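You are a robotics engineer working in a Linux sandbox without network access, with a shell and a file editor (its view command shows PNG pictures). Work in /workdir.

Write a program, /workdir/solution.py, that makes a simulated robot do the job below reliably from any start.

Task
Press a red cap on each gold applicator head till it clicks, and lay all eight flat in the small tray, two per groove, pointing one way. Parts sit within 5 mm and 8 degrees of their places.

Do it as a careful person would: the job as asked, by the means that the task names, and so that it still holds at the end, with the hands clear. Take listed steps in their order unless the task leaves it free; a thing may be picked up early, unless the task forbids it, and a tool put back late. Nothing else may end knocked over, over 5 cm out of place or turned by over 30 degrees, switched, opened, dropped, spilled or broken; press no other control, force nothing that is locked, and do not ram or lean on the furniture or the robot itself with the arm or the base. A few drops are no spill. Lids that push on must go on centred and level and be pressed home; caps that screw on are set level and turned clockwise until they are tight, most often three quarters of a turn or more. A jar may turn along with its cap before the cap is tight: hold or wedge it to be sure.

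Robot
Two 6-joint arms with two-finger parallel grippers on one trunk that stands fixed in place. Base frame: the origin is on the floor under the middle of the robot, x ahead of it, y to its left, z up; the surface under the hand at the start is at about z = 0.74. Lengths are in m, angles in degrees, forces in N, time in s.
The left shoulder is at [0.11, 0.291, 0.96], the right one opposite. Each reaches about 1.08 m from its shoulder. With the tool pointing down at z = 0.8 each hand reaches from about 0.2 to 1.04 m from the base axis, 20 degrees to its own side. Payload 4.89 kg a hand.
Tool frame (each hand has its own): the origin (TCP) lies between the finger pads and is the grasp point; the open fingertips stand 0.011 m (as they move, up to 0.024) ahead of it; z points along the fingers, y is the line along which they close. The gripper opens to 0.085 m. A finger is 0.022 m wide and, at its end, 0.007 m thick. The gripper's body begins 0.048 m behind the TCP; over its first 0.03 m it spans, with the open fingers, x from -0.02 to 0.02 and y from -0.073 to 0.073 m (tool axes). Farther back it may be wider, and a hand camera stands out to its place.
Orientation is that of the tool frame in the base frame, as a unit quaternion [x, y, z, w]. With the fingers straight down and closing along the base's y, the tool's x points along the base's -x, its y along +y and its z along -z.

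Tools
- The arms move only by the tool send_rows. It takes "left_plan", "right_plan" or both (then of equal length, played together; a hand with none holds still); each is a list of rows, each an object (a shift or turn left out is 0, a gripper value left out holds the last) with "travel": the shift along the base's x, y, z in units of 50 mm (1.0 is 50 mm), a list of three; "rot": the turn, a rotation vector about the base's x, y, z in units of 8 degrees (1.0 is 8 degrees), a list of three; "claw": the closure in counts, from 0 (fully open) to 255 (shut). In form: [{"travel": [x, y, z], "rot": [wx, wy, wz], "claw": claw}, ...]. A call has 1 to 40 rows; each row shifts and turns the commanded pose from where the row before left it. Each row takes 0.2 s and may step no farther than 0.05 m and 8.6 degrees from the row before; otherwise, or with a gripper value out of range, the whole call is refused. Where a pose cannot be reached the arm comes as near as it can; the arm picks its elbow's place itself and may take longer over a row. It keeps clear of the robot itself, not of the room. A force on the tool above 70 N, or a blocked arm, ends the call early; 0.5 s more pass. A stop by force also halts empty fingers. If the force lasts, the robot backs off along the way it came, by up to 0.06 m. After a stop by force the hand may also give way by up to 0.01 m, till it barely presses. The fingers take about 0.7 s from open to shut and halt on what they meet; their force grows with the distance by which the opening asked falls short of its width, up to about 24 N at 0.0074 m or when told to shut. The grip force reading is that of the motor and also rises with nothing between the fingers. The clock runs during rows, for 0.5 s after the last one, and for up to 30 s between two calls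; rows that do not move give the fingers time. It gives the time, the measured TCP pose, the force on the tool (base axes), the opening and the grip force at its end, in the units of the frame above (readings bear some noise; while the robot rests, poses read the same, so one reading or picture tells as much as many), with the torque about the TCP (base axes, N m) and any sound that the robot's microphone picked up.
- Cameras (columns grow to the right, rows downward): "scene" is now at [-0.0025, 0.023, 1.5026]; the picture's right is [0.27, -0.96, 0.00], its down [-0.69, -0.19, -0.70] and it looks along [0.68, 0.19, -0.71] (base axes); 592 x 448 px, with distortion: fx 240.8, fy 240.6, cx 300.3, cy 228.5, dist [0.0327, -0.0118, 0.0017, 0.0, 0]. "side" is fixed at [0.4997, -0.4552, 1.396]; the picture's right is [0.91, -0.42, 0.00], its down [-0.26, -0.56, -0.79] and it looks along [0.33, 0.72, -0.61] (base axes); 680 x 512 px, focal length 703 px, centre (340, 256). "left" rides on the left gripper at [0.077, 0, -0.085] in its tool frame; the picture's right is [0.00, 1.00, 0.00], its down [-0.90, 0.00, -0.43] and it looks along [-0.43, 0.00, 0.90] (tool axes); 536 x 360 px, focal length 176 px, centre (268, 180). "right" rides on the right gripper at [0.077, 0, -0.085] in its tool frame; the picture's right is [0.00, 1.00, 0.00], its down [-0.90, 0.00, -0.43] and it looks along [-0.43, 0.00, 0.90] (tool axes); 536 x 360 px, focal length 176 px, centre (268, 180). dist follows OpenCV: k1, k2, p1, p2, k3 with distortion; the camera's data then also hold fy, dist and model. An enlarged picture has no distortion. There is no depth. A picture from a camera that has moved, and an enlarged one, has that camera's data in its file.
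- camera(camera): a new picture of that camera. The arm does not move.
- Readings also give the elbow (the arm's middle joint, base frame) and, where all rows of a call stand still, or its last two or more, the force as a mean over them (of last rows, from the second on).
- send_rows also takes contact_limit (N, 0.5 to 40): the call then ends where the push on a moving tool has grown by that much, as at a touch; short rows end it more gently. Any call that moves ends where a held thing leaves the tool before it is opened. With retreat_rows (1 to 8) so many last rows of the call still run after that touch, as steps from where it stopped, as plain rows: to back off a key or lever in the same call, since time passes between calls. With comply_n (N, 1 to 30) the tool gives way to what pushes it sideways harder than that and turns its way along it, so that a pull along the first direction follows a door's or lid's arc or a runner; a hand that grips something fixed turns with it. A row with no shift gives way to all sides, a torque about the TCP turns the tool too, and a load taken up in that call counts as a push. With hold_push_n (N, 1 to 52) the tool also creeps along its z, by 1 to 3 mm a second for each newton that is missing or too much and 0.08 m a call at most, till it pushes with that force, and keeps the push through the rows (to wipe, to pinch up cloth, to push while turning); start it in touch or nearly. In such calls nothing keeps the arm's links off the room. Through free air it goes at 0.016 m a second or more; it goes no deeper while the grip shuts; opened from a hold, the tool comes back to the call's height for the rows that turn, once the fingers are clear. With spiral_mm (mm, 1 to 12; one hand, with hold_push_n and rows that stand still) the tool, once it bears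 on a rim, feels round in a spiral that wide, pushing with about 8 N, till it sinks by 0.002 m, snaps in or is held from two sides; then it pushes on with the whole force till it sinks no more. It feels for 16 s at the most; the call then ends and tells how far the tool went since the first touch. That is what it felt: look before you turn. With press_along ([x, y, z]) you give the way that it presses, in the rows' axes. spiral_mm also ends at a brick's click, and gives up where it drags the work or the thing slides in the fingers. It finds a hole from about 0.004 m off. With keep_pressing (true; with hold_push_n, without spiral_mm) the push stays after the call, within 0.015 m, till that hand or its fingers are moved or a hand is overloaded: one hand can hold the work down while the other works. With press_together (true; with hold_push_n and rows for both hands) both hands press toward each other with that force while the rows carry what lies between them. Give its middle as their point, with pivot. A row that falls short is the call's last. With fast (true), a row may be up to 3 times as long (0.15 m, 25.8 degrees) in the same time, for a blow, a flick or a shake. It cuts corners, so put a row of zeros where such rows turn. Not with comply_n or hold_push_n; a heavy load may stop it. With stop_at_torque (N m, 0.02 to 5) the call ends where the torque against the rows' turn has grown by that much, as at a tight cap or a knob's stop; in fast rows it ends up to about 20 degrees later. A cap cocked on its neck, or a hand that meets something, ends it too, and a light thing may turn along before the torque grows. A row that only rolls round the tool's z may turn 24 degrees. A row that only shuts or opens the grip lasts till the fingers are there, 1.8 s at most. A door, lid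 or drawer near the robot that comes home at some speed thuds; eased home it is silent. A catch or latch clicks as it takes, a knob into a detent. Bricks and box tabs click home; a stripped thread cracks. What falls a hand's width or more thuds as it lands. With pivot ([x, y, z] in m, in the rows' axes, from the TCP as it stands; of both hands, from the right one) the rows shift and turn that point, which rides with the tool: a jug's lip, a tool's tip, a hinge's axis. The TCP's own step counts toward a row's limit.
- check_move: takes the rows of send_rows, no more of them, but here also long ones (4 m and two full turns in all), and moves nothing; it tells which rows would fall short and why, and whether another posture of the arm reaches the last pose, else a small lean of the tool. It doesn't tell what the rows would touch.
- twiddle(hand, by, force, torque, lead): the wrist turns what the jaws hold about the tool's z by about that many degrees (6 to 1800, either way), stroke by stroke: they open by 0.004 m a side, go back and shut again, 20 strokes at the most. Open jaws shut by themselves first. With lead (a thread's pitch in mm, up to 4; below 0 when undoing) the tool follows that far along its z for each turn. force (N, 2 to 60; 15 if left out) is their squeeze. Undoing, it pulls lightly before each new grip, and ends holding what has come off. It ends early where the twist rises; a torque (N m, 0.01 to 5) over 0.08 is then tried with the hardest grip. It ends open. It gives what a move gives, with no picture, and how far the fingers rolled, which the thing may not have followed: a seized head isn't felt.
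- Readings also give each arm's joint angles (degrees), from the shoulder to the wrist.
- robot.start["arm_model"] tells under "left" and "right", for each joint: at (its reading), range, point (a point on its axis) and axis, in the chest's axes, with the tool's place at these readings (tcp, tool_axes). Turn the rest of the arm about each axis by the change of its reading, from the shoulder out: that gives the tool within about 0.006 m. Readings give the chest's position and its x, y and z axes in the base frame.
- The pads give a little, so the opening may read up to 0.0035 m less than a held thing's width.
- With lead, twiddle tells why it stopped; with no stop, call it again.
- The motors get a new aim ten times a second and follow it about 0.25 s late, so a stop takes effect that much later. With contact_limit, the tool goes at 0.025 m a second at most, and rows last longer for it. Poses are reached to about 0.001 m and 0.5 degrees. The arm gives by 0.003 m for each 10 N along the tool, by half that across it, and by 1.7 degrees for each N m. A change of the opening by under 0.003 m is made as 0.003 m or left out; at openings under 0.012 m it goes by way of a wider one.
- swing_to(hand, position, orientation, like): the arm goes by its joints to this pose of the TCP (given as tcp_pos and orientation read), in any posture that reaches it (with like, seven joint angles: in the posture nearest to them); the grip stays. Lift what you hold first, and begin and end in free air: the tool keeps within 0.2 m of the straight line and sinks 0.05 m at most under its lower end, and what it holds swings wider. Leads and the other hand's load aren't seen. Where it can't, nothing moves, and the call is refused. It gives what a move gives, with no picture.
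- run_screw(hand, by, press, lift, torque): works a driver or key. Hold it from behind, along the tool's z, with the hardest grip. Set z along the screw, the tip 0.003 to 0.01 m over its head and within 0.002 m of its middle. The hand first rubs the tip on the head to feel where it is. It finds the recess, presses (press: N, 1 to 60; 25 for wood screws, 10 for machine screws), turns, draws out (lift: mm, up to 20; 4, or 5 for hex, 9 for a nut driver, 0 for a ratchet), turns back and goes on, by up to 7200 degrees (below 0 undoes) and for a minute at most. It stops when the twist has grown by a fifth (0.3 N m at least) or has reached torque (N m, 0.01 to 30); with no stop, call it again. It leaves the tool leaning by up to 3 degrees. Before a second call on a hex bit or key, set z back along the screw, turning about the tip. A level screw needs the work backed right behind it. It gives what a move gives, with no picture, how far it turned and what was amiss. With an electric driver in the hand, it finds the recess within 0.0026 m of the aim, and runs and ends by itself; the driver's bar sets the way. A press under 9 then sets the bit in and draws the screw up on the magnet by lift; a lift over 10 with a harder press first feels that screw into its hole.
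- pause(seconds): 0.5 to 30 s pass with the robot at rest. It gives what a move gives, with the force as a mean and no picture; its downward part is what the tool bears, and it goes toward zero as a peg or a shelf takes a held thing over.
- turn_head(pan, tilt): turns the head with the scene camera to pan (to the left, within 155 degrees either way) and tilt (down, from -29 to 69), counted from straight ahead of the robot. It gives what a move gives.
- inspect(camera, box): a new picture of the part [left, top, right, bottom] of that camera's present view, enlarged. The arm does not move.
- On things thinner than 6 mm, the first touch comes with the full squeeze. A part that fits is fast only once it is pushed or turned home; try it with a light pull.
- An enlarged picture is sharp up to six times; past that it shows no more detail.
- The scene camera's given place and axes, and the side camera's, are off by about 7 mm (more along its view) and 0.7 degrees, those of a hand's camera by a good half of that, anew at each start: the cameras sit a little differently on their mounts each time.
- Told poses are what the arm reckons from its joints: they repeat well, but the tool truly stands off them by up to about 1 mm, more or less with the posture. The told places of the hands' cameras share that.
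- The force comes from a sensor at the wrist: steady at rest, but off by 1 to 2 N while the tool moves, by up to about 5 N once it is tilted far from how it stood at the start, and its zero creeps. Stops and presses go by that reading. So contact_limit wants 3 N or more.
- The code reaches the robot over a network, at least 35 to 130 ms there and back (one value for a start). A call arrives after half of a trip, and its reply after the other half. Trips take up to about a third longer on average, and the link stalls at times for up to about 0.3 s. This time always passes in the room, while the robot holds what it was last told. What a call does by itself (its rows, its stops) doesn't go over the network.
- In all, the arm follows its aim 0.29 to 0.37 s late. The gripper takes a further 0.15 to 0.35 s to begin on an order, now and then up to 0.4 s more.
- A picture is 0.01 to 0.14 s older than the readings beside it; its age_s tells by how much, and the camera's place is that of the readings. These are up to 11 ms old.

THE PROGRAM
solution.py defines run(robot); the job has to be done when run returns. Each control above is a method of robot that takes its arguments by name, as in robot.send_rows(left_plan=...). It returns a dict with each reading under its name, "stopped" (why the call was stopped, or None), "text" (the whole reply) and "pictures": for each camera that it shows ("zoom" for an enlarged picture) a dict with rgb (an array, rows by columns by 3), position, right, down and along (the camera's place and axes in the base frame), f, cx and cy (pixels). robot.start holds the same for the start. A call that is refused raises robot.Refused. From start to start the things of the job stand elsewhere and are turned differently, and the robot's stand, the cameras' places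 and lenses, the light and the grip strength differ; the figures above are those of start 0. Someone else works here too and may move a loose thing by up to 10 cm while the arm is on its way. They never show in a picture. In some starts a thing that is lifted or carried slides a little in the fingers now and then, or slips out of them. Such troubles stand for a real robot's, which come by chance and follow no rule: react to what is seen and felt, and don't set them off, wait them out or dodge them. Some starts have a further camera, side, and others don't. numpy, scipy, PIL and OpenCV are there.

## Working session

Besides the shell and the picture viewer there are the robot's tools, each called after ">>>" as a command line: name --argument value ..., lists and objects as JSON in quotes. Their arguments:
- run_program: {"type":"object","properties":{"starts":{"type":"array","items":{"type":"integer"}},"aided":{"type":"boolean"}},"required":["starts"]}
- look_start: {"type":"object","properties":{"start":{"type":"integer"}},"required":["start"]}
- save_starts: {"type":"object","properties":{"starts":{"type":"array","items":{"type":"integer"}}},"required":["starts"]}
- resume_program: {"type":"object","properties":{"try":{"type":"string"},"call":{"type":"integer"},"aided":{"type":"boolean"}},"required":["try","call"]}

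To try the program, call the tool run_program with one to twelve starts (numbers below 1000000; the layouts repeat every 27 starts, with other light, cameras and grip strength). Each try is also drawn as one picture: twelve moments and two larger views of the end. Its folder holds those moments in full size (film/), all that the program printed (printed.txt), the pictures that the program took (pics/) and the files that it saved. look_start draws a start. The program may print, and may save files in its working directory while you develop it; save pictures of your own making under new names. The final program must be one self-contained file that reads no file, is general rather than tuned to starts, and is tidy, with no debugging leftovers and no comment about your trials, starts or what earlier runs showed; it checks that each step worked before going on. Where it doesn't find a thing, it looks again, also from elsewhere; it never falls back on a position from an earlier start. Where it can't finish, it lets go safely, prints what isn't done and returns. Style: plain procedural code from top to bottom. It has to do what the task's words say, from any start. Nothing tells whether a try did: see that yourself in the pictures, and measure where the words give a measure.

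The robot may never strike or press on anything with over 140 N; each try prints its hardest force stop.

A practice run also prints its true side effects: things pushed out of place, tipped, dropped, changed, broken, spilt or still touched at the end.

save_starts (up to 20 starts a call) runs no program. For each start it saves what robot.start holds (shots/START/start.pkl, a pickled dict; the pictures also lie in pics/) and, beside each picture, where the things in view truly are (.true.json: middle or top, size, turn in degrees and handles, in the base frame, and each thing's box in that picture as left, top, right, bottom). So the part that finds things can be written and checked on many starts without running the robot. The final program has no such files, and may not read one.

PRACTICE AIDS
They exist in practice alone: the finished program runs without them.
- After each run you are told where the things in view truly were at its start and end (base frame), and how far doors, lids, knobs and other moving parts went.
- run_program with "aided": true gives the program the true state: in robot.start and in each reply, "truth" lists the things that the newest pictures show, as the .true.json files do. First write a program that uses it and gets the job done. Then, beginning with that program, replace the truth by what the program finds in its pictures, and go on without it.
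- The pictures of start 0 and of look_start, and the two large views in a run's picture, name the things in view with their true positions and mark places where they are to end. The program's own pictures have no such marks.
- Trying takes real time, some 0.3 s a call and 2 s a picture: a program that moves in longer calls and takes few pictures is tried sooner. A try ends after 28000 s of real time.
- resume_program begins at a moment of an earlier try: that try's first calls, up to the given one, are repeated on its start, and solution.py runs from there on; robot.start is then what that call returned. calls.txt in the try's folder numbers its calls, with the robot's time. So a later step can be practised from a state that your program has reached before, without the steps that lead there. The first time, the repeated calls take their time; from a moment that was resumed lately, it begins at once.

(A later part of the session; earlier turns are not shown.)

```bash
cd /workdir; ls; wc -l dev/main.py; cat dev/build.sh; sed -n 1,420p dev/main.py
```

```text
a.png
b.png
dev
pics
runs
shots
show.py
solution.py
start0
1381 dev/main.py
#!/bin/bash
cd /workdir; if [ "$1" = clean ]; then cp dev/main.py solution.py; else cat dev/main.py dev/shim.py $@ > solution.py; fi; python3 -c "import solution" && wc -l solution.py
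"""Press a red cap on each of eight gold heads and lay them in the grooved tray.

The left arm does the work, guided by its hand camera. For each part it lifts a cap
out of its groove onto the table, slides a head into it, squeezes the two end to end
till they click, and lays them in an emptied groove. Every step is checked; after a
hitch the table is surveyed anew and the work goes on from what is seen.

Lengths are in m and angles in degrees; outline errors are in mm. Poses are 4x4
matrices. A part's frame sits in its middle, with x toward the tip or closed end,
y across its width and z through its thickness.
"""
import itertools
from types import SimpleNamespace

import cv2
import numpy as np
from scipy import ndimage
from scipy.optimize import least_squares, linear_sum_assignment
from scipy.spatial.transform import Rotation

COUNT = 8
LENGTH = {'head': 0.044, 'cap': 0.042, 'pair': 0.050}
WIDTH, THICKNESS = 0.031, 0.018
TRAY_HALF, TRAY_HEIGHT, GROOVE_FLOOR = np.array([0.1135, 0.0705]), 0.014, 0.003
GROOVES, SLOT = np.array([-0.081, -0.027, 0.027, 0.081]), 0.0263
OPEN = 0.0853
# The instruction cards behind the work lean back by at least this much for their height.
CARD_SLOPE = 0.45
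CELL = 0.004
GRID = np.stack(np.meshgrid(np.arange(0.1, 1.4, CELL), np.arange(-0.6, 1.1, CELL), indexing='ij'), -1)
ON_PLANE, SLIDING, TIPPING, ANY_WAY = [0, 1, 5], [0, 1], [0, 1, 2, 4], [0, 1, 2, 3, 4, 5]
GOOD_FIT, POOR_FIT, AWKWARD_GRASP = 0.6, 1.1, 30
MAX_STEPS, MAX_HITCHES = 160, 40
# A failed check raises the first; a picture with no usable outline may raise the others.
HITCHES = (RuntimeError, ValueError, cv2.error)


# ---------------------------------------------------------------- geometry

def frame(rotation=np.eye(3), position=(0, 0, 0)):
    pose = np.eye(4)
    pose[:3, :3], pose[:3, 3] = rotation, position
    return pose


def shift(x=0.0, y=0.0, z=0.0):
    return frame(position=(x, y, z))


def spin(vector):
    return frame(cv2.Rodrigues(np.radians(np.asarray(vector, float)))[0])


def turn(x=0.0, y=0.0, z=0.0):
    return spin((x, y, z))


def turn_between(first, second):
    return Rotation.from_matrix(second[:3, :3] @ first[:3, :3].T).as_rotvec(degrees=True)


def apply(pose, points):
    return np.asarray(points) @ pose[:3, :3].T + pose[:3, 3]


def inv(pose):
    return frame(pose[:3, :3].T, -pose[:3, 3] @ pose[:3, :3])


def norm(vector):
    return np.linalg.norm(vector, axis=-1)


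def wrap(angle, period=360):
    return (angle + period / 2) % period - period / 2


def yaw_of(pose):
    return np.degrees(np.arctan2(pose[1, 0], pose[0, 0]))


def lean_of(tool):
    """The turn that takes a tool pointing straight down to this tool's slant."""
    axis = np.array([tool[1, 2], -tool[0, 2], 0])
    return axis / max(norm(axis), 1e-9) * np.degrees(np.arccos(np.clip(-tool[2, 2], -1, 1)))


def pointing_down(position, yaw, pitch=0.0):
    return shift(*position) @ turn(z=yaw) @ turn(y=180 + pitch)


def corners(*ranges):
    return np.array(list(itertools.product(*ranges)), float)


def cells(points):
    index = np.round((np.asarray(points)[..., :2] - GRID[0, 0]) / CELL).astype(int)
    return tuple(np.moveaxis(np.clip(index, 0, np.array(GRID.shape[:2]) - 1), -1, 0))


# ---------------------------------------------------------------- shapes

def ovals(sections, power):
    """Points round oval sections, each given as (place, width, thickness) in mm."""
    angle = np.radians(np.arange(0, 360, 15))
    y, z = (np.sign(c) * np.abs(c) ** (2 / power) / 2 for c in (np.cos(angle), np.sin(angle)))
    return np.concatenate([np.c_[np.full(len(y), x), w * y, t * z] for x, w, t in sections]) / 1000


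def tray_rim(inset, height):
    angle = np.radians([0, 30, 60, 90])
    arc = TRAY_HALF - 0.007 + (0.007 - inset) * np.c_[np.cos(angle), np.sin(angle)]
    return np.concatenate([np.c_[arc * signs, np.full(4, height)] for signs in corners((-1, 1), (-1, 1))])


CAP = ovals([(-x, 30, 17) for x in (0, 14, 28, 42)], 2.6)
COLLAR = ovals([(0, 31, 18), (7.7, 31, 18)], 2.2)
NECK = ovals([(7.7, 27.3, 15.6), (13, 27.3, 15.6), (16, 25.5, 13.9)], 2.2)
TIP = ovals([(16, 19.6, 11.5), (23, 20.7, 12.1), (29.3, 20, 11.7), (34.5, 18, 10.5), (38.7, 14.8, 8.7),
             (41.5, 11, 6.5), (43.2, 6.9, 4), (44, 0, 0)], 2)
TRAY = np.r_[tray_rim(0, 0), tray_rim(0.0008, 0.0124)]


def new_part(kind, pose, out=0.0):
    """A head, a cap, the tray, or a pair whose head stands `out` short of home."""
    return SimpleNamespace(kind=kind, pose=pose, out=out, error=np.inf, mouth_known=False, clicked=False)


def besides(parts, *skipped):
    return [part for part in parts if not any(part is other for other in skipped)]


def length(part):
    return LENGTH[part.kind] + part.out


def pieces(part):
    """The part's convex pieces in the base frame, by colour."""
    if part.kind == 'tray':
        return {'white': [apply(part.pose, TRAY)]}
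    base, end = (part.pose @ shift(sign * length(part) / 2) for sign in (-1, 1))
    found = {}
    if part.kind != 'head':
        found['red'] = [apply(end, CAP)]
    if part.kind != 'cap':
        found['gold'] = [apply(base, COLLAR), apply(base, NECK)]
    if part.kind == 'head':
        found['white'] = [apply(base, TIP)]
    return found


def points_of(part):
    return np.concatenate([piece for group in pieces(part).values() for piece in group])


def lying(kind):
    """How a part lies on a level surface; a bare head rests on its collar and tip."""
    return shift(z=0.0068) @ turn(y=8.7) if kind == 'head' else shift(z=THICKNESS / 2)


def resting(kind):
    """All the ways a part can rest on a level surface: flat, on its narrow side, on end."""
    narrow = shift(z=0.012) @ turn(y=14) if kind == 'head' else shift(z=WIDTH / 2)
    ends = (-90, 90) if kind == 'pair' else (-90,)
    return [lying(kind), narrow @ turn(x=90)] + [shift(z=LENGTH[kind] / 2) @ turn(y=end) for end in ends]


def fingertip(gap):
    """How far the fingertips stand ahead of the TCP at this opening."""
    return np.sqrt(0.05715 ** 2 - (gap / 2 - 0.0055) ** 2) - 0.033


def tip_corners(gap, widest=None):
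    half = (widest or gap) / 2 + 0.007
    return corners((-0.011, 0.011), (-half, -gap / 2, gap / 2, half), [fingertip(gap)])


def hand_boxes(gap):
    """Fingertips, fingers, links, body and camera as boxes in the tool frame."""
    half, tip = gap / 2, fingertip(gap)
    return np.array([[(-0.011, -half - 0.007, tip - 0.006), (0.011, half + 0.007, tip)],
                     [(-0.011, -half - 0.013, tip - 0.038), (0.011, half + 0.013, tip - 0.006)],
                     [(-0.020, -half - 0.032, -0.060), (0.020, half + 0.032, tip - 0.038)],
                     [(-0.045, -0.073, -0.200), (0.045, 0.073, -0.060)],
                     [(0.045, -0.030, -0.125), (0.105, 0.030, -0.065)]])


HAND = np.concatenate([corners(*box.T) for box in hand_boxes(0.06)])


# ---------------------------------------------------------------- where things lie

def over_tray(job, points, margin=0.0):
    return (np.abs(apply(inv(job.tray.pose), points)[..., :2]) < TRAY_HALF + margin).all(-1)


def settled(job):
    """The parts that lie flat in the grooves."""
    return [part for part in job.parts if state_of(job, part) in ('groove', 'placed')]


def groove_of(job, part):
    return int(np.argmin(np.abs(GROOVES - (inv(job.tray.pose) @ part.pose)[0, 3])))


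def in_groove(job, groove):
    return [part for part in job.parts if over_tray(job, part.pose[:3, 3]) and groove_of(job, part) == groove]


def slot_pose(job, groove, along):
    """A finished part in a groove, its gold end toward the tray's left."""
    return job.tray.pose @ shift(GROOVES[groove], along, GROOVE_FLOOR) @ turn(z=-90) @ lying('pair')


def state_of(job, part):
    """'table' or 'groove' where it lies flat there, 'placed' when done, else 'astray'."""
    local = inv(job.tray.pose) @ part.pose @ inv(lying(part.kind))
    x, y, z = local[:3, 3]
    if local[2, 2] < np.cos(np.radians(7)):
        return 'astray'
    if not over_tray(job, part.pose[:3, 3]):
        return 'table' if abs(z) < 0.003 else 'astray'
    if (np.abs(GROOVES - x).min() > 0.0045 or abs(y) > 0.037 or abs(z - GROOVE_FLOOR) > 0.003
            or abs(wrap(yaw_of(local) + 90, 180)) > 7 or part.kind == 'head'):
        return 'astray'
    if part.kind == 'cap' or part.out > 0.004 or abs(wrap(yaw_of(local) + 90)) > 7:
        return 'groove'
    # The first part in a groove also has to leave room for the second.
    tolerance = 0.005 if len(in_groove(job, groove_of(job, part))) > 1 else 0.0035
    return 'placed' if abs(abs(y) - SLOT) < tolerance else 'groove'


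def sunk_in_tray(job, part):
    """Whether its pose would put a part inside the tray's rim or ridges."""
    points = points_of(part)
    x, y, z = apply(inv(job.tray.pose), points).T
    grooved = (np.abs(x[:, None] - GROOVES).min(1) < 0.021) & (np.abs(y) < 0.061)
    return bool((over_tray(job, points, -0.002) & ~grooved & (z < TRAY_HEIGHT / 2)).any())


def free_space(job, *skipped):
    """For each cell of the table, the distance to the nearest thing or edge."""
    free = job.bare.astype(np.uint8)
    for part in besides(job.parts, *skipped) + [job.tray]:
        cv2.fillConvexPoly(free, cv2.convexHull(np.c_[cells(points_of(part))[::-1]].astype(np.int32)), 0)
    return cv2.distanceTransform(free, cv2.DIST_L2, 5) * CELL


def lane_width(space, places, yaw):
    """The free half-width along the lane that capping a head there takes up."""
    along = np.outer([-0.06, -0.03, 0, 0.025], turn(z=yaw)[:2, 0])
    return space[cells(np.asarray(places)[..., None, :2] + along)].min(-1)


def obstacles(job, part):
    """Points on the low things round a part."""
    found = [points_of(other) for other in besides(job.parts, part)] + [job.clutter]
    if not over_tray(job, part.pose[:3, 3], 0.005):
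        top = corners(*(np.linspace(-half, half, 40) for half in TRAY_HALF), [TRAY_HEIGHT])
        found.append(apply(job.tray.pose, top))
    found = np.concatenate(found)
    return found[norm(found[:, :2] - part.pose[:2, 3]) < 0.12]


def clearance(tool, gap, points):
    """How far the hand stays from these points; below zero where it would hit one."""
    boxes = hand_boxes(gap)
    local = apply(inv(tool), points)[:, None]
    beyond = np.maximum(boxes[:, 0] - local, local - boxes[:, 1])
    return (norm(np.maximum(beyond, 0)) + np.minimum(beyond.max(-1), 0)).min(initial=1.0)


def arm_posture(job, tool):
    """The forearm's end and the roll of the last joint for a pose of the tool."""
    wrist = tool[:3, 3] - 0.242 * tool[:3, 2]
    offset = wrist[:2] - job.shoulder[:2]
    heading = np.arctan2(offset[1], offset[0]) + np.arcsin(min(1.0, 0.134 / norm(offset)))
    side = np.array([-np.sin(heading), np.cos(heading), 0])
    link = np.cross(tool[:3, 2], side)
    link /= norm(link)
    return wrist - 0.1 * link + 0.127 * side, np.degrees(np.arctan2(-link @ tool[:3, 1], -link @ tool[:3, 0]))


def room(job, tool):
    """What is left to the arm's limits, the wall and tall things; below zero it won't do."""
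    forearm, roll = arm_posture(job, tool)
    reach = norm(forearm - job.shoulder)
    hand = apply(tool, HAND)
    height = hand[:, 2] - job.table
    normal, wall = job.wall
    tall = np.where(height < 0.31, CARD_SLOPE * height + job.to_tall[cells(hand)], 1.0)
    return min(0.814 - reach, reach - 0.17, (169 - abs(roll)) * 0.003, wall - forearm[:2] @ normal - 0.072,
               wall - (hand[:, :2] @ normal).max() - 0.015, tall.min() - 0.009, height[-8:].min() - 0.03)


# ---------------------------------------------------------------- moving

def tool_pose(job):
    return frame(Rotation.from_quat(job.reading['left_orientation']).as_matrix(), job.reading['left_tcp_pos'])


def finger_gap(job):
    return job.reading['left_finger_gap']


def claw_for(gap):
    return float(np.clip((OPEN - gap) / 0.000333, 0, 255))


def rows_between(start, goal, step):
    offset, angle = goal[:3, 3] - start[:3, 3], turn_between(start, goal)
    count = max(1, int(np.ceil(max(norm(offset) / step, norm(angle) / 8.3))))
    return [{'travel': (offset / count / 0.05).tolist(), 'rot': (angle / count / 8).tolist()} for _ in range(count)]


def send(job, rows, **options):
    """Play rows; True if they ended at a touch that contact_limit asked to stop for."""
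    for first in range(0, len(rows), 40):
        job.reading = job.robot.send_rows(left_plan=rows[first:first + 40], **options)
        stopped = job.reading['stopped']
        if job.held and finger_gap(job) < job.held.asked + 0.001:
            job.failed_grasps.append(job.held.taken_at)
            job.held = None
            raise RuntimeError('the part slipped out of the fingers')
        if stopped and (not options or 'left the tool' in stopped or 'blocked' in stopped):
            raise RuntimeError(stopped)
        if stopped:
            return True
    return False


def set_gap(job, gap):
    send(job, [{'claw': claw_for(gap)}])


def raised(job, tool, gap, straight_up=False):
    """The pose drawn back till fingers and load clear everything low on the table."""
    tops = [points_of(part)[:, 2].max() + 0.008 * (state_of(job, part) == 'astray') for part in job.parts]
    top = max([job.table + 0.028] + tops) + 0.007
    lowest = apply(tool, tip_corners(gap))[:, 2].min()
    if job.held:
        lowest = min(lowest, points_of(carried(job, tool))[:, 2].min())
    way = np.array([0, 0, 1.0]) if straight_up else -tool[:3, 2]
    return shift(*way * max(0.0, top - lowest) / way[2]) @ tool


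def sweep(job, start, goal):
    """Poses from start to goal, turning the way round that the last joint allows."""
    leans = lean_of(start), lean_of(goal)
    level = [inv(spin(lean)) @ pose for lean, pose in zip(leans, (start, goal))]
    roll = arm_posture(job, goal)[1] - arm_posture(job, start)[1]
    yaw = roll + wrap(yaw_of(level[1]) - yaw_of(level[0]) - roll)
    offset = goal[:3, 3] - start[:3, 3]
    count = max(1, int(np.ceil(max(norm(offset) / 0.04, np.hypot(yaw, norm(leans[1] - leans[0])) / 8))))
    return [frame((spin(leans[0] + part * (leans[1] - leans[0])) @ turn(z=part * yaw) @ level[0])[:3, :3],
                  start[:3, 3] + part * offset) for part in np.arange(1, count + 1) / count]


def travel(job, goal, gap=None):
    """Rise clear, then go to a pose by a way that keeps off the wall and tall things."""
    here = tool_pose(job)
    clear = raised(job, here, finger_gap(job), straight_up=job.held is not None)
    rows = rows_between(here, clear, 0.01) if clear[2, 3] > here[2, 3] + 0.001 else []
    paths = [sweep(job, clear, goal)]
    if min(room(job, pose) for pose in paths[0]) < min(0.0, room(job, clear), room(job, goal)):
        hub = np.r_[(job.tray.pose[:2, 3] * 4 + job.shoulder[:2]) / 5, max(clear[2, 3], goal[2, 3]) + 0.02]
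        stops = [clear, frame(clear[:3, :3], hub), frame(goal[:3, :3], hub), goal]
        paths.append([pose for pair in zip(stops, stops[1:]) for pose in sweep(job, *pair)])
    path = [clear] + max(paths, key=lambda poses: min(room(job, pose) for pose in poses))
    onward = [row for pair in zip(path, path[1:]) for row in rows_between(*pair, 0.045)] + [{}]
    if gap is not None:
        onward[0]['claw'] = claw_for(gap)
    send(job, rows + onward)
    if norm(tool_pose(job)[:3, 3] - goal[:3, 3]) > 0.004:
        send(job, rows_between(tool_pose(job), goal, 0.02) + [{}])
    if norm(tool_pose(job)[:3, 3] - goal[:3, 3]) > 0.008:
        raise RuntimeError('the arm did not get to its pose')


def descend(job, goal, slow=0.005):
    """Line up, then go down gently till there or a touch; returns how much is missing."""
    here = tool_pose(job)
    way = np.array([0, 0, 1.0]) if job.held else -goal[:3, 2]
    above = shift(*way * max(slow, (here[2, 3] - goal[2, 3]) / way[2])) @ goal
    near = shift(*way * slow) @ goal
    rows = rows_between(here, above, 0.005) + rows_between(above, near, 0.004) + rows_between(near, goal, 0.0012)
    touched = send(job, rows + [{}], contact_limit=4)
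    missing = tool_pose(job)[2, 3] - goal[2, 3]
    if touched or missing > 0.0015:
        send(job, [{'travel': [0, 0, 0.0006 / 0.05]}, {}])
    return missing


def within_room(job, pose):
    """The pose, drawn toward the space before the shoulder as far as it has to be."""
    home = np.r_[job.shoulder[:2] + (0.45, -0.2), pose[2, 3]]
    options = [shift(*(home - pose[:3, 3]) * part) @ pose for part in np.arange(0, 1, 0.04)]
    return next((option for option in options if room(job, option) > 0.008), None)


# ---------------------------------------------------------------- seeing

def chroma(rgb):
    logs = np.log(cv2.GaussianBlur(rgb.astype(np.float32), (0, 0), 0.7) + 4)
    return logs[..., 0] - logs[..., 1], logs[..., 2] - logs[..., 1], logs[..., 1]


def colour_cast(u, v):
    """The camera's tint, from the bluest large area in view, which is the table."""
    blue = v >= np.percentile(v, 94)
    for _ in range(3):
        middle = np.median(u[blue]), np.median(v[blue])
        off = np.hypot(u - middle[0], v - middle[1])
        blue = off <= max(0.07, off.min())
    return middle[0] + 0.215, middle[1] - 0.135


def camera_of(picture, mount):
    """A picture's camera, corrected by the mount's error (mm and degrees, camera axes)."""
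    told = frame(np.c_[picture['right'], picture['down'], picture['along']], picture['position'])
```

```bash
cd /workdir; sed -n 420,900p dev/main.py
```

```text
    told = frame(np.c_[picture['right'], picture['down'], picture['along']], picture['position'])
    return SimpleNamespace(pose=told @ shift(*mount[:3] / 1000) @ spin(mount[3:]), f=picture['f'],
                           centre=np.array([picture['cx'], picture['cy']]) - 0.5, size=picture['rgb'].shape[1::-1])


def project(camera, points):
    local = (points - camera.pose[:3, 3]) @ camera.pose[:3, :3]
    return camera.centre + camera.f * local[..., :2] / np.maximum(local[..., 2:], 0.005)


def on_level(camera, pixels, height):
    rays = np.insert((pixels - camera.centre) / camera.f, 2, 1, axis=-1) @ camera.pose[:3, :3].T
    return camera.pose[:3, 3] + rays * (height - camera.pose[2, 3]) / np.minimum(rays[..., 2:], -0.05)


def pixel_size(camera, point):
    return (point - camera.pose[:3, 3]) @ camera.pose[:3, 2] / camera.f


def sample(image, pixels):
    flat = cv2.remap(image.astype(np.float32), pixels.reshape(len(pixels), -1, 2).astype(np.float32), None,
                     cv2.INTER_LINEAR)
    return flat.reshape(pixels.shape[:-1] + image.shape[2:])


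def grown(mask, radius):
    return cv2.distanceTransform((~mask).astype(np.uint8), cv2.DIST_L2, 3) <= radius


def silhouette(view, points):
    mask = np.zeros(view.camera.size[::-1], np.uint8)
    pixels = np.clip(np.round(project(view.camera, points)), -5000, 5000).astype(np.int32)
    return cv2.fillConvexPoly(mask, cv2.convexHull(pixels), 1) > 0


def look(job, points=None, border=0.0):
    """A picture enlarged round some points, with its pixels sorted by colour."""
    tool, gap = tool_pose(job), finger_gap(job)
    size = np.array(job.lens.size)
    low, high = np.zeros(2), size
    if points is not None:
        camera = SimpleNamespace(**dict(vars(job.lens), pose=tool @ job.lens.pose))
        pixels = np.clip(project(camera, points), 0, size)
        needed = np.ptp(pixels, axis=0) + 2 * border / pixel_size(camera, points.mean(0))
        extent = size * np.clip((needed / size).max(), 1 / 6, 1)
        low = np.clip((pixels.min(0) + pixels.max(0) - extent) / 2, 0, size - extent)
        high = low + extent
    picture = job.robot.inspect(camera='left', box=[int(v) for v in np.r_[low, high]])['pictures']['zoom']
    view = SimpleNamespace(picture=picture, rgb=picture['rgb'], camera=camera_of(picture, job.mount))

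    view.hidden = silhouette(view, apply(tool, corners((-0.04, 0.025), (-0.05, 0.05), (-0.06, -0.048))))
    half, tip = gap / 2, fingertip(gap)
    for side in (-1, 1):
        finger = corners((-0.012, 0.012), (side * (half - 0.001), side * (half + 0.014)), (tip - 0.04, tip + 0.001))
        link = corners((-0.019, 0.019), (side * half, side * (half + 0.03)), (-0.06, tip - 0.036))
        view.hidden |= silhouette(view, apply(tool, finger)) | silhouette(view, apply(tool, link))
    view.hidden[:2] = view.hidden[-2:] = view.hidden[:, :2] = view.hidden[:, -2:] = True

    u, v, light = chroma(view.rgb)
    shown = ~view.hidden
    if job.cast is None:
        job.cast = colour_cast(u[shown], v[shown])
    u, v = u - job.cast[0], v - job.cast[1]
    view.table = (v - u > 0.18) & (v > 0.03) & shown
    level = np.median(light[view.table]) if view.table.sum() > 500 else np.percentile(light, 80) - 0.4
    r, g, b = np.moveaxis(view.rgb / np.exp((job.cast[0], 0, job.cast[1])), -1, 0)
    view.signals = {'red': r - g, 'gold': g - b, 'white': r - 0.5 * b}
    gold = (v < -0.2) & (u > -0.12) & (u < 0.15 - v)
    red = (u > 0.17) & (v > -0.2) & (ndimage.uniform_filter(r - g, 3) > 0.13 * np.exp(level)) & ~gold
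    white = (v - u <= 0.18) & (v >= -0.2) & (u < 0.17) & (light > level - 0.7)
    view.masks = {colour: ndimage.binary_opening(mask & shown, np.ones((3, 3)))
                  for colour, mask in (('gold', gold), ('red', red), ('white', white))}
    view.apart, view.taken = [], {colour: np.zeros_like(shown) for colour in view.masks}
    return view


def set_apart(view, parts):
    """Mark the pixels of known parts, so that they don't count toward one that touches them."""
    view.apart = parts
    for part in parts:
        border = 0.0012 / pixel_size(view.camera, part.pose[:3, 3])
        for colour, group in pieces(part).items():
            view.taken[colour] |= grown(silhouette(view, group[0]), border)
    return view


def outline(view, colour, mask, beyond):
    """Points on a mask's edge where `beyond` lies outside it, to a part of a pixel."""
    found = [np.zeros((0, 2))]
    contours = cv2.findContours(mask.astype(np.uint8), cv2.RETR_EXTERNAL, cv2.CHAIN_APPROX_NONE)[0]
    stride = max(1, sum(map(len, contours)) // 120)
    for contour in (c[:, 0].astype(float) for c in contours if len(c) >= 12):
        along = np.roll(contour, -3, 0) - np.roll(contour, 3, 0)
        normal = np.c_[-along[:, 1], along[:, 0]] / np.maximum(norm(along), 1e-6)[:, None]
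        contour, normal = contour[::stride], normal[::stride]
        profile = sample(view.signals[colour], contour[:, None] + np.linspace(-3, 3, 13)[:, None] * normal[:, None])
        profile -= profile[:, -1:]
        inside = np.clip(profile / np.maximum(profile[:, :3].max(1, keepdims=True), 1), 0, 1)
        edge = contour + (np.maximum.accumulate(inside[:, ::-1], 1).sum(1, keepdims=True) / 2 - 3.25) * normal
        found.append(edge[sample(beyond, contour + 3 * normal) > 0.5])
    found = np.concatenate(found)
    if len(found) > 3:
        found = found[outside_hull(found, found) > -1 - 0.02 * np.sqrt(mask.sum())]
    return found


def outside_hull(pixels, hull_of):
    hull = hull_of[cv2.convexHull(hull_of.astype(np.float32), returnPoints=False)[:, 0]]
    edges = np.roll(hull, -1, 0) - hull
    normals = np.c_[edges[:, 1], -edges[:, 0]] / np.maximum(norm(edges), 1e-9)[:, None]
    return (pixels @ normals.T - (hull @ normals.T).max(0)).max(1)


def trace(view, masks):
    """The free edges of a part's patches of colour, or None where too little shows."""
    covered = view.hidden | view.masks['red'] | view.masks['gold'] | masks.get('white', False)
    edges = {colour: outline(view, colour, mask, view.table if colour == 'white' else ~covered)
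             for colour, mask in masks.items()}
    if any(len(points) < 6 for colour, points in edges.items() if colour != 'white'):
        return None
    edges = {colour: points for colour, points in edges.items() if len(points)}
    middle = np.argwhere(np.any([masks[colour] for colour in edges], axis=0)).mean(0)[::-1]
    return SimpleNamespace(camera=view.camera, table=view.table, edges=edges, middle=middle)


def patch_at(mask, region, reach):
    """The patch that overlaps a region most, with its splinters, cut off beyond reach."""
    labels, count = ndimage.label(mask)
    near = grown(region, reach)
    overlap, inside, total = (np.bincount(labels[m], minlength=count + 1) for m in (region, near, mask))
    chosen = (inside > 0.9 * total) & (overlap > 0.5 * total)
    score = overlap + 0.1 * inside ** 2 / np.maximum(total, 1)
    score[0] = 0
    chosen[score.argmax()], chosen[0] = True, False
    return chosen[labels] & near


def off_tray(job, view):
    return ~grown(silhouette(view, points_of(job.tray)), 0.003 / pixel_size(view.camera, job.tray.pose[:3, 3]))


def tip_white(job, view):
    """The white that may be a head's tip: neither the tray nor a card that runs out of the picture."""
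    white = view.masks['white'] & off_tray(job, view)
    labels = ndimage.label(white)[0]
    return white & ~np.isin(labels, np.r_[labels[3], labels[-4], labels[:, 3], labels[:, -4]])


def sight_of(job, view, part, slack):
    """The edges that belong to a part which lies within slack of its pose."""
    reach = slack / pixel_size(view.camera, part.pose[:3, 3])
    if part.kind == 'tray':
        patch = patch_at(view.masks['white'], silhouette(view, points_of(part)), reach)
        edges = outline(view, 'white', patch, view.table)
        sight = SimpleNamespace(camera=view.camera, table=view.table, edges={'white': edges})
        return sight if len(edges) >= 25 else None
    masks = dict(view.masks, white=tip_white(job, view))
    masks = {colour: mask & ~view.taken[colour] for colour, mask in masks.items()}
    return trace(view, {colour: patch_at(masks[colour], silhouette(view, np.concatenate(group)), reach)
                        for colour, group in pieces(part).items()})


def misfits(sights, part):
    """How far each seen edge point lies outside the part's outline, in mm."""
    shapes, found = pieces(part), []
    for sight in sights:
        eye = sight.camera.pose[:3, 3]
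        for colour, points in sight.edges.items():
            off = np.min([outside_hull(points, project(sight.camera, piece)) for piece in shapes[colour]], axis=0)
            if colour == 'red':
                # The end of a cap that faces the camera may look dark or grey instead of red.
                ends = shapes['red'][0][:24], shapes['red'][0][-24:]
                end = min(ends, key=lambda ring: norm(ring.mean(0) - eye))
                off = np.maximum(off, np.minimum(-outside_hull(points, project(sight.camera, end)), 0))
            found.append(off * 1000 * pixel_size(sight.camera, part.pose[:3, 3]))
    return np.concatenate(found)


def error_of(sights, part):
    """The mean misfit of the outline, raised where bare table shows inside it."""
    shapes, bare = sum(pieces(part).values(), []), 0.0
    for sight in sights:
        inside = np.any([silhouette(sight, shape) for shape in shapes], axis=0)
        bare = max(bare, sight.table[inside].sum() / max(1, inside.sum()))
    return np.minimum(np.abs(misfits(sights, part)), 2.5).mean() + 10 * max(0.0, bare - 0.07)


def solve(residuals, count):
    """Robust least squares from zero, for unknowns in mm and degrees."""
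    return least_squares(lambda x: residuals(x - 1), np.ones(count), loss='soft_l1', f_scale=0.3,
                         diff_step=1e-2, xtol=1e-3, ftol=1e-4, max_nfev=40).x - 1


def nudged(part, change, axes=np.eye(3)):
    """A copy of the part, shifted, turned and drawn out by seven numbers."""
    pose = frame(spin(axes @ change[3:6])[:3, :3] @ part.pose[:3, :3], part.pose[:3, 3] + axes @ change[:3] / 1000)
    return new_part(part.kind, pose, part.out + change[6] / 1000)


def fit(sights, part, freedoms, axes=np.eye(3)):
    """The part moved, in the given freedoms alone, onto its seen edges."""
    spread = np.eye(7)[freedoms + [6] * (part.kind == 'pair' and not part.clicked)]
    change = solve(lambda x: np.r_[misfits(sights, nudged(part, x @ spread, axes)), 0.03 * x], len(spread))
    result = nudged(part, change @ spread, axes)
    result.out = max(result.out, 0.0)
    result.error = error_of(sights, result)
    return result


def refit(job, view, part, slack):
    """Follow a part on its surface from a rough pose; None where it doesn't show."""
    for reach in (slack, 0.003):
        sight = sight_of(job, view, part, reach)
        if sight is None:
            return None
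        part = fit([sight], part, ON_PLANE)
    return part


def doubt(job, part):
    """The outline error, raised for poses in which a part is seldom or never found."""
    return part.error + 0.4 * (state_of(job, part) == 'astray') + 1.0 * sunk_in_tray(job, part)


def recognise(job, sights, kind):
    """The likeliest way a part lies or stands; given two views, leaning poses are tried too."""
    first = sights[0]
    place = on_level(first.camera, first.middle, job.table + 0.012)
    levels = [] if over_tray(job, place, -0.01) else [0.0]
    if over_tray(job, place, 0.01):
        levels += [GROOVE_FLOOR, TRAY_HEIGHT, GROOVE_FLOOR + THICKNESS]
    fits = []
    for level, posture in itertools.product(levels, resting(kind)):
        guesses = []
        for yaw in range(0, 180 if kind == 'cap' else 360, 20):
            guess = new_part(kind, shift(z=job.table + level) @ turn(z=yaw) @ posture)
            shown = np.concatenate([piece for colour in first.edges for piece in pieces(guess)[colour]])
            middle = (shown.min(0) + shown.max(0)) / 2
            guess.pose = shift(*on_level(first.camera, first.middle, middle[2]) - middle) @ guess.pose
            guesses.append((np.abs(misfits(sights, guess)).mean(), yaw, guess))
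        fits += [fit(sights, guess, ON_PLANE) for _, _, guess in sorted(guesses)[:2]]
    if len(sights) > 1:
        leaning = [fit(sights, part, ANY_WAY) for part in sorted(fits, key=lambda part: part.error)[:8]]
        fits += [part for part in leaning if state_of(job, part) == 'astray']
    return min(fits, key=lambda part: doubt(job, part))


def find_tray(job, view):
    """The white slab of the tray's size with table all round it in a picture, or None."""
    def plausible(tray):
        shape = silhouette(view, points_of(tray))
        ring = grown(shape, 0.012 / pixel_size(view.camera, tray.pose[:3, 3])) & ~shape
        return tray.error < 2 and view.table[ring].sum() > 0.65 * ring.sum()

    found = []
    whole = ndimage.binary_fill_holes(view.masks['white'])
    for contour in cv2.findContours(whole.astype(np.uint8), cv2.RETR_EXTERNAL, cv2.CHAIN_APPROX_NONE)[0]:
        rim = on_level(view.camera, contour[:, 0].astype(float), job.table + 0.012)[:, :2]
        centre, size, yaw = cv2.minAreaRect(rim.astype(np.float32))
        if np.abs(np.sort(size)[::-1] / TRAY_HALF / 2 - 1).max() < 0.35:
            before = yaw_of(job.tray.pose) if job.tray else 0.0
            yaw = before + wrap(yaw + 90 * (size[0] < size[1]) - before, 180)
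            found.append(refit(job, view, new_part('tray', shift(*centre, job.table) @ turn(z=yaw)), 0.04))
    return min((tray for tray in found if tray and plausible(tray)), key=lambda tray: tray.error, default=None)


def patches(job, view, colour):
    """The patches of one colour and a part's size on the table or tray that are no known part."""
    # A glint may cut right across a part, so narrow pale stripes are bridged.
    glint = 0.003 / pixel_size(view.camera, on_level(view.camera, np.divide(view.camera.size, 2), job.table))
    bridged = ~grown(~grown(view.masks[colour], glint), glint) & grown(view.masks['white'], 2) & ~view.table
    labels, count = ndimage.label((view.masks[colour] | bridged) & ~view.taken[colour])
    ground, found = view.table | ~off_tray(job, view), []
    for label in range(1, count + 1):
        mask = labels == label
        pixels = np.argwhere(mask)[:, ::-1].astype(float)
        size = pixel_size(view.camera, on_level(view.camera, pixels.mean(0), job.table + 0.012))
        area = len(pixels) * size ** 2 * 1e6
        if not (60 < area < 1100 if colour == 'gold' else 220 < area < 4200):
            continue
        around = grown(mask, 0.014 / size) & ~(view.hidden | view.masks['red'] | view.masks['gold'])
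        if ground[around].sum() < 0.4 * around.sum() or np.ptp(pixels, axis=0).max() * size > 0.06 + area * 2e-5:
            continue
        longest = (pixels - pixels.mean(0)) @ np.linalg.eigh(np.cov(pixels.T))[1][:, 1]
        for share in np.array_split(pixels[np.argsort(longest)].astype(int), max(1, int(area / 1300 + 0.35))):
            mask = np.zeros_like(mask)
            mask[share[:, 1], share[:, 0]] = True
            found.append(SimpleNamespace(mask=mask, size=size, whole=not (grown(mask, 0.01 / size) & view.hidden).any(),
                                         place=on_level(view.camera, share.mean(0), job.table + 0.012)))
    return [patch for patch in found if unknown(job, view, patch)]


def unknown(job, view, patch):
    return all(norm(points_of(part)[:, :2] - patch.place[:2]).min() > 0.009 for part in besides(job.parts, *view.apart))


def find_parts(job, view):
    """Add the heads, caps and pairs that a picture shows whole to those known."""
    def identify(kind, **found):
        masks = {colour: patch.mask for colour, patch in found.items()}
        if kind == 'head':
            masks['white'] = patch_at(tip_white(job, view), grown(masks['gold'], 4), 0.03 / found['gold'].size)
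        sight = trace(view, masks)
        return recognise(job, [sight], kind) if sight else new_part(kind, np.eye(4))

    golds, reds = (patches(job, view, colour) for colour in ('gold', 'red'))
    apart = np.array([[norm(gold.place - red.place) for red in reds] for gold in golds]).reshape(len(golds), len(reds))
    mates = {g: r for g, r in zip(*linear_sum_assignment(np.where(apart < 0.05, apart, 1.0))) if apart[g, r] < 0.05}
    groups = [(golds[g], reds[r]) for g, r in mates.items()]
    groups += [(gold, None) for g, gold in enumerate(golds) if g not in mates]
    groups += [(None, red) for r, red in enumerate(reds) if r not in mates.values()]
    for gold, red in groups:
        if not all(patch.whole for patch in (gold, red) if patch) or not unknown(job, view, red or gold):
            continue
        parts = ([identify('head', gold=gold)] if gold else []) + ([identify('cap', red=red)] if red else [])
        if gold and red:
            pair = identify('pair', gold=gold, red=red)
            if pair.out < 0.024 and pair.error < np.mean([part.error for part in parts]) + 0.25:
                parts = [pair]
        job.parts += [part for part in parts if part.error < 1.6]


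def find_in_tray(job, view, before):
    """Measure again the parts that lay in the grooves, then find what else the picture shows."""
    def lies_flat(part):
        return part and part.error < GOOD_FIT and part.out < 0.003 and state_of(job, part) != 'astray'

    job.parts = []
    for old in before:
        part = new_part(old.kind, job.tray.pose @ old.pose)
        guesses = [part]
        if part.kind == 'cap':
            # What was taken for a cap may be a pair whose collar was hidden.
            guesses = [new_part('pair', part.pose @ turn(z=angle) @ shift(-0.004)) for angle in (0, 180)] + guesses
        found = next(filter(lies_flat, (refit(job, view, guess, 0.003) for guess in guesses)), None)
        shape = silhouette(view, points_of(part))
        covered_by_red = part.kind == 'cap' and view.masks['red'][shape].sum() > 0.9 * shape.sum()
        if found or covered_by_red:
            job.parts.append(found or part)
    find_parts(job, set_apart(view, list(job.parts)))


def map_table(job, views):
    """Chart the bare table, low and tall things on it, and the wall along its left edge."""
    level = np.dstack([GRID, np.full(GRID.shape[:2], job.table)])
    bare = np.zeros(GRID.shape[:2], bool)
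    for view in views:
        mask = view.table.copy()
        for part in job.parts + [job.tray]:
            mask |= grown(silhouette(view, points_of(part)), 0.007 / pixel_size(view.camera, part.pose[:3, 3]))
        bare |= sample(mask & ~view.hidden, project(view.camera, level)) > 0.5
    labels = ndimage.label(ndimage.binary_opening(ndimage.binary_closing(bare, np.ones((3, 3))), np.ones((3, 3))))[0]
    bare = labels == np.bincount(labels[labels > 0]).argmax()
    top = ndimage.binary_fill_holes(bare)
    behind_front = np.maximum.accumulate(top, axis=0)
    tall = np.maximum.accumulate(ndimage.binary_opening(behind_front & ~top, np.ones((9, 9))), axis=0)
    job.to_tall = (ndimage.distance_transform_edt(~tall) - ndimage.distance_transform_edt(tall)) * CELL
    job.bare = bare & ndimage.binary_erosion(top, iterations=8)
    low = GRID[top & ~bare]
    job.clutter = np.c_[low, np.full(len(low), job.table + 0.028)]
    hull = cv2.convexHull(GRID[top].astype(np.float32))[:, 0]
    edges = np.roll(hull, -1, 0) - hull
    left = np.argmax(-edges[:, 0] - 2 * np.abs(edges[:, 1]))
    normal = np.array([edges[left, 1], -edges[left, 0]]) / norm(edges[left])
    job.wall = normal, normal @ hull[left]


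def seek_tray(job):
    """Look for the tray from high up, from one place after another."""
    ahead = job.shoulder[:2] + (0.44, -0.2)
    for offset, pitch in (((0, 0), 0), ((0.1, 0), -20), ((0, -0.25), -10), ((-0.12, 0), 10)):
        goal = pointing_down((*ahead + offset, job.table + 0.4), 0, pitch)
        here = tool_pose(job)
        path = [here, shift(z=0.03) @ here, frame(here[:3, :3], goal[:3, 3])]
        path += sweep(job, path[-1], goal)
        rows = [row for pair in zip(path, path[1:]) for row in rows_between(*pair, 0.045)]
        send(job, rows + [{'claw': 0}, {}])
        view = look(job)
        tray = find_tray(job, view)
        if tray:
            job.tray = tray
            return view
    raise RuntimeError('the tray was not found')


def overlook(job, x, y, pitch):
    """A view from high up of the stretch of table at this offset from the tray."""
    middle = job.tray.pose[:3, 3] + (x, y, 0)
    goal = within_room(job, pointing_down(middle + (0, 0, 0.33), 90, pitch))
    if goal is not None:
        travel(job, goal, OPEN)
    return look(job, middle + corners((-0.3, 0.3), (-0.2, 0.2), [0]))


def survey(job, wide=False):
    """Find the tray and all parts anew, and chart the table."""
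    before = [] if wide else [new_part(part.kind, inv(job.tray.pose) @ part.pose) for part in settled(job)]
    view = overlook(job, 0, 0, 0)
    tray = find_tray(job, view)
    if tray is None:
        seek_tray(job)
    if tray is None or norm(tray.pose[:3, 3] - job.tray.pose[:3, 3]) > 0.04:
        job.tray = tray or job.tray
        view = overlook(job, 0, 0, 0)
    close = look(job, points_of(tray or job.tray), 0.04)
    job.tray = find_tray(job, close) or tray or job.tray
    find_in_tray(job, close, before)
    views = []
    others = [(0, 0.25, -15), (0, -0.25, 0)] + [(-0.15, -0.45, 0), (0.15, 0.15, 0), (0.15, -0.15, 0)] * wide
    for place in [None] + others:
        views.append(overlook(job, *place) if place else view)
        for patch in patches(job, views[-1], 'gold') + patches(job, views[-1], 'red'):
            if patch.whole and unknown(job, views[-1], patch):
                find_parts(job, look(job, patch.place[None], 0.07))
    for part in job.parts:
        if part.kind == 'cap' and part.pose[2, 2] > 0.9 and part.pose[:3, 0] @ job.tray.pose[:3, 1] > 0:
            part.pose = part.pose @ turn(z=180)
    map_table(job, views)


def feel_table(job):
    """Touch a bare spot with shut fingers to learn the table's height."""
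    space = np.minimum(free_space(job), 0.06) - 0.05 * norm(GRID - job.tray.pose[:2, 3])
    for cell in np.argsort(-space, axis=None)[:4000:10]:
        touch = pointing_down((*GRID.reshape(-1, 2)[cell], job.table + fingertip(0)), 0)
        if room(job, touch) > 0.02:
            travel(job, shift(z=0.04) @ touch, 0.0)
            missing = descend(job, shift(z=-0.008) @ touch, slow=0.014)
            if not 0.002 < missing < 0.013:
                break
            job.table += missing - 0.008
            job.tray.pose[2, 3] = job.table
            return
    raise RuntimeError('the table was not felt where it should be')


def calibrate(job):
    """Find how the camera truly sits on the hand from several views of the tray."""
    def residuals(x):
        tray = nudged(job.tray, x[6:] @ np.eye(7)[ON_PLANE])
        for view, sight in seen:
            sight.camera = camera_of(view.picture, x[:6])
        return np.r_[misfits([sight for _, sight in seen], tray), x[3:6]]

    seen = []
    for yaw, pitch, height in ((0, 0, 0.09), (0, 20, 0.14), (-90, -15, 0.10), (-140, 0, 0.08), (-70, 10, 0.20),
                               (90, 20, 0.09), (135, 0, 0.08), (90, -12, 0.16)):
        goal = within_room(job, pointing_down(job.tray.pose[:3, 3] + (0, 0, height), yaw, pitch))
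        if goal is not None:
            travel(job, goal, OPEN)
            view = look(job, points_of(job.tray), 0.02)
            seen.append((view, sight_of(job, view, job.tray, 0.03)))
    seen = [(view, sight) for view, sight in seen if sight]
    if len(seen) < 6:
        raise RuntimeError('the tray did not show in enough views')
    best = np.zeros(9)
    for _ in range(2):
        best = best + solve(lambda x: residuals(best + x), 9)
    residuals(best)
    tray = nudged(job.tray, best[6:] @ np.eye(7)[ON_PLANE])
    if np.mean([error_of([sight], tray) for _, sight in seen]) > GOOD_FIT:
        raise RuntimeError('the views of the tray disagree')
    job.mount, job.tray = best[:6], tray


def follow_tray(job):
    """Measure the tray again from close by; what lies in it moves along."""
    tray = refit(job, look(job, points_of(job.tray), 0.015), job.tray, 0.015)
    if tray is None or tray.error > POOR_FIT or norm(points_of(tray) - points_of(job.tray)).max() > 0.012:
        raise RuntimeError('the tray is not where it was')
    for part in job.parts:
        if over_tray(job, part.pose[:3, 3]):
            part.pose = tray.pose @ inv(job.tray.pose) @ part.pose
    job.tray = tray


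def find_mouth(view, cap):
    """Turn a cap's frame round if need be: its mouth shows dark and uneven, its closed end smooth."""
    eye = apply(inv(cap.pose), view.camera.pose[:3, 3])
    if (abs(eye[0]) - LENGTH['cap'] / 2) / norm(eye) < 0.2 or not view.table.any():
        return
```

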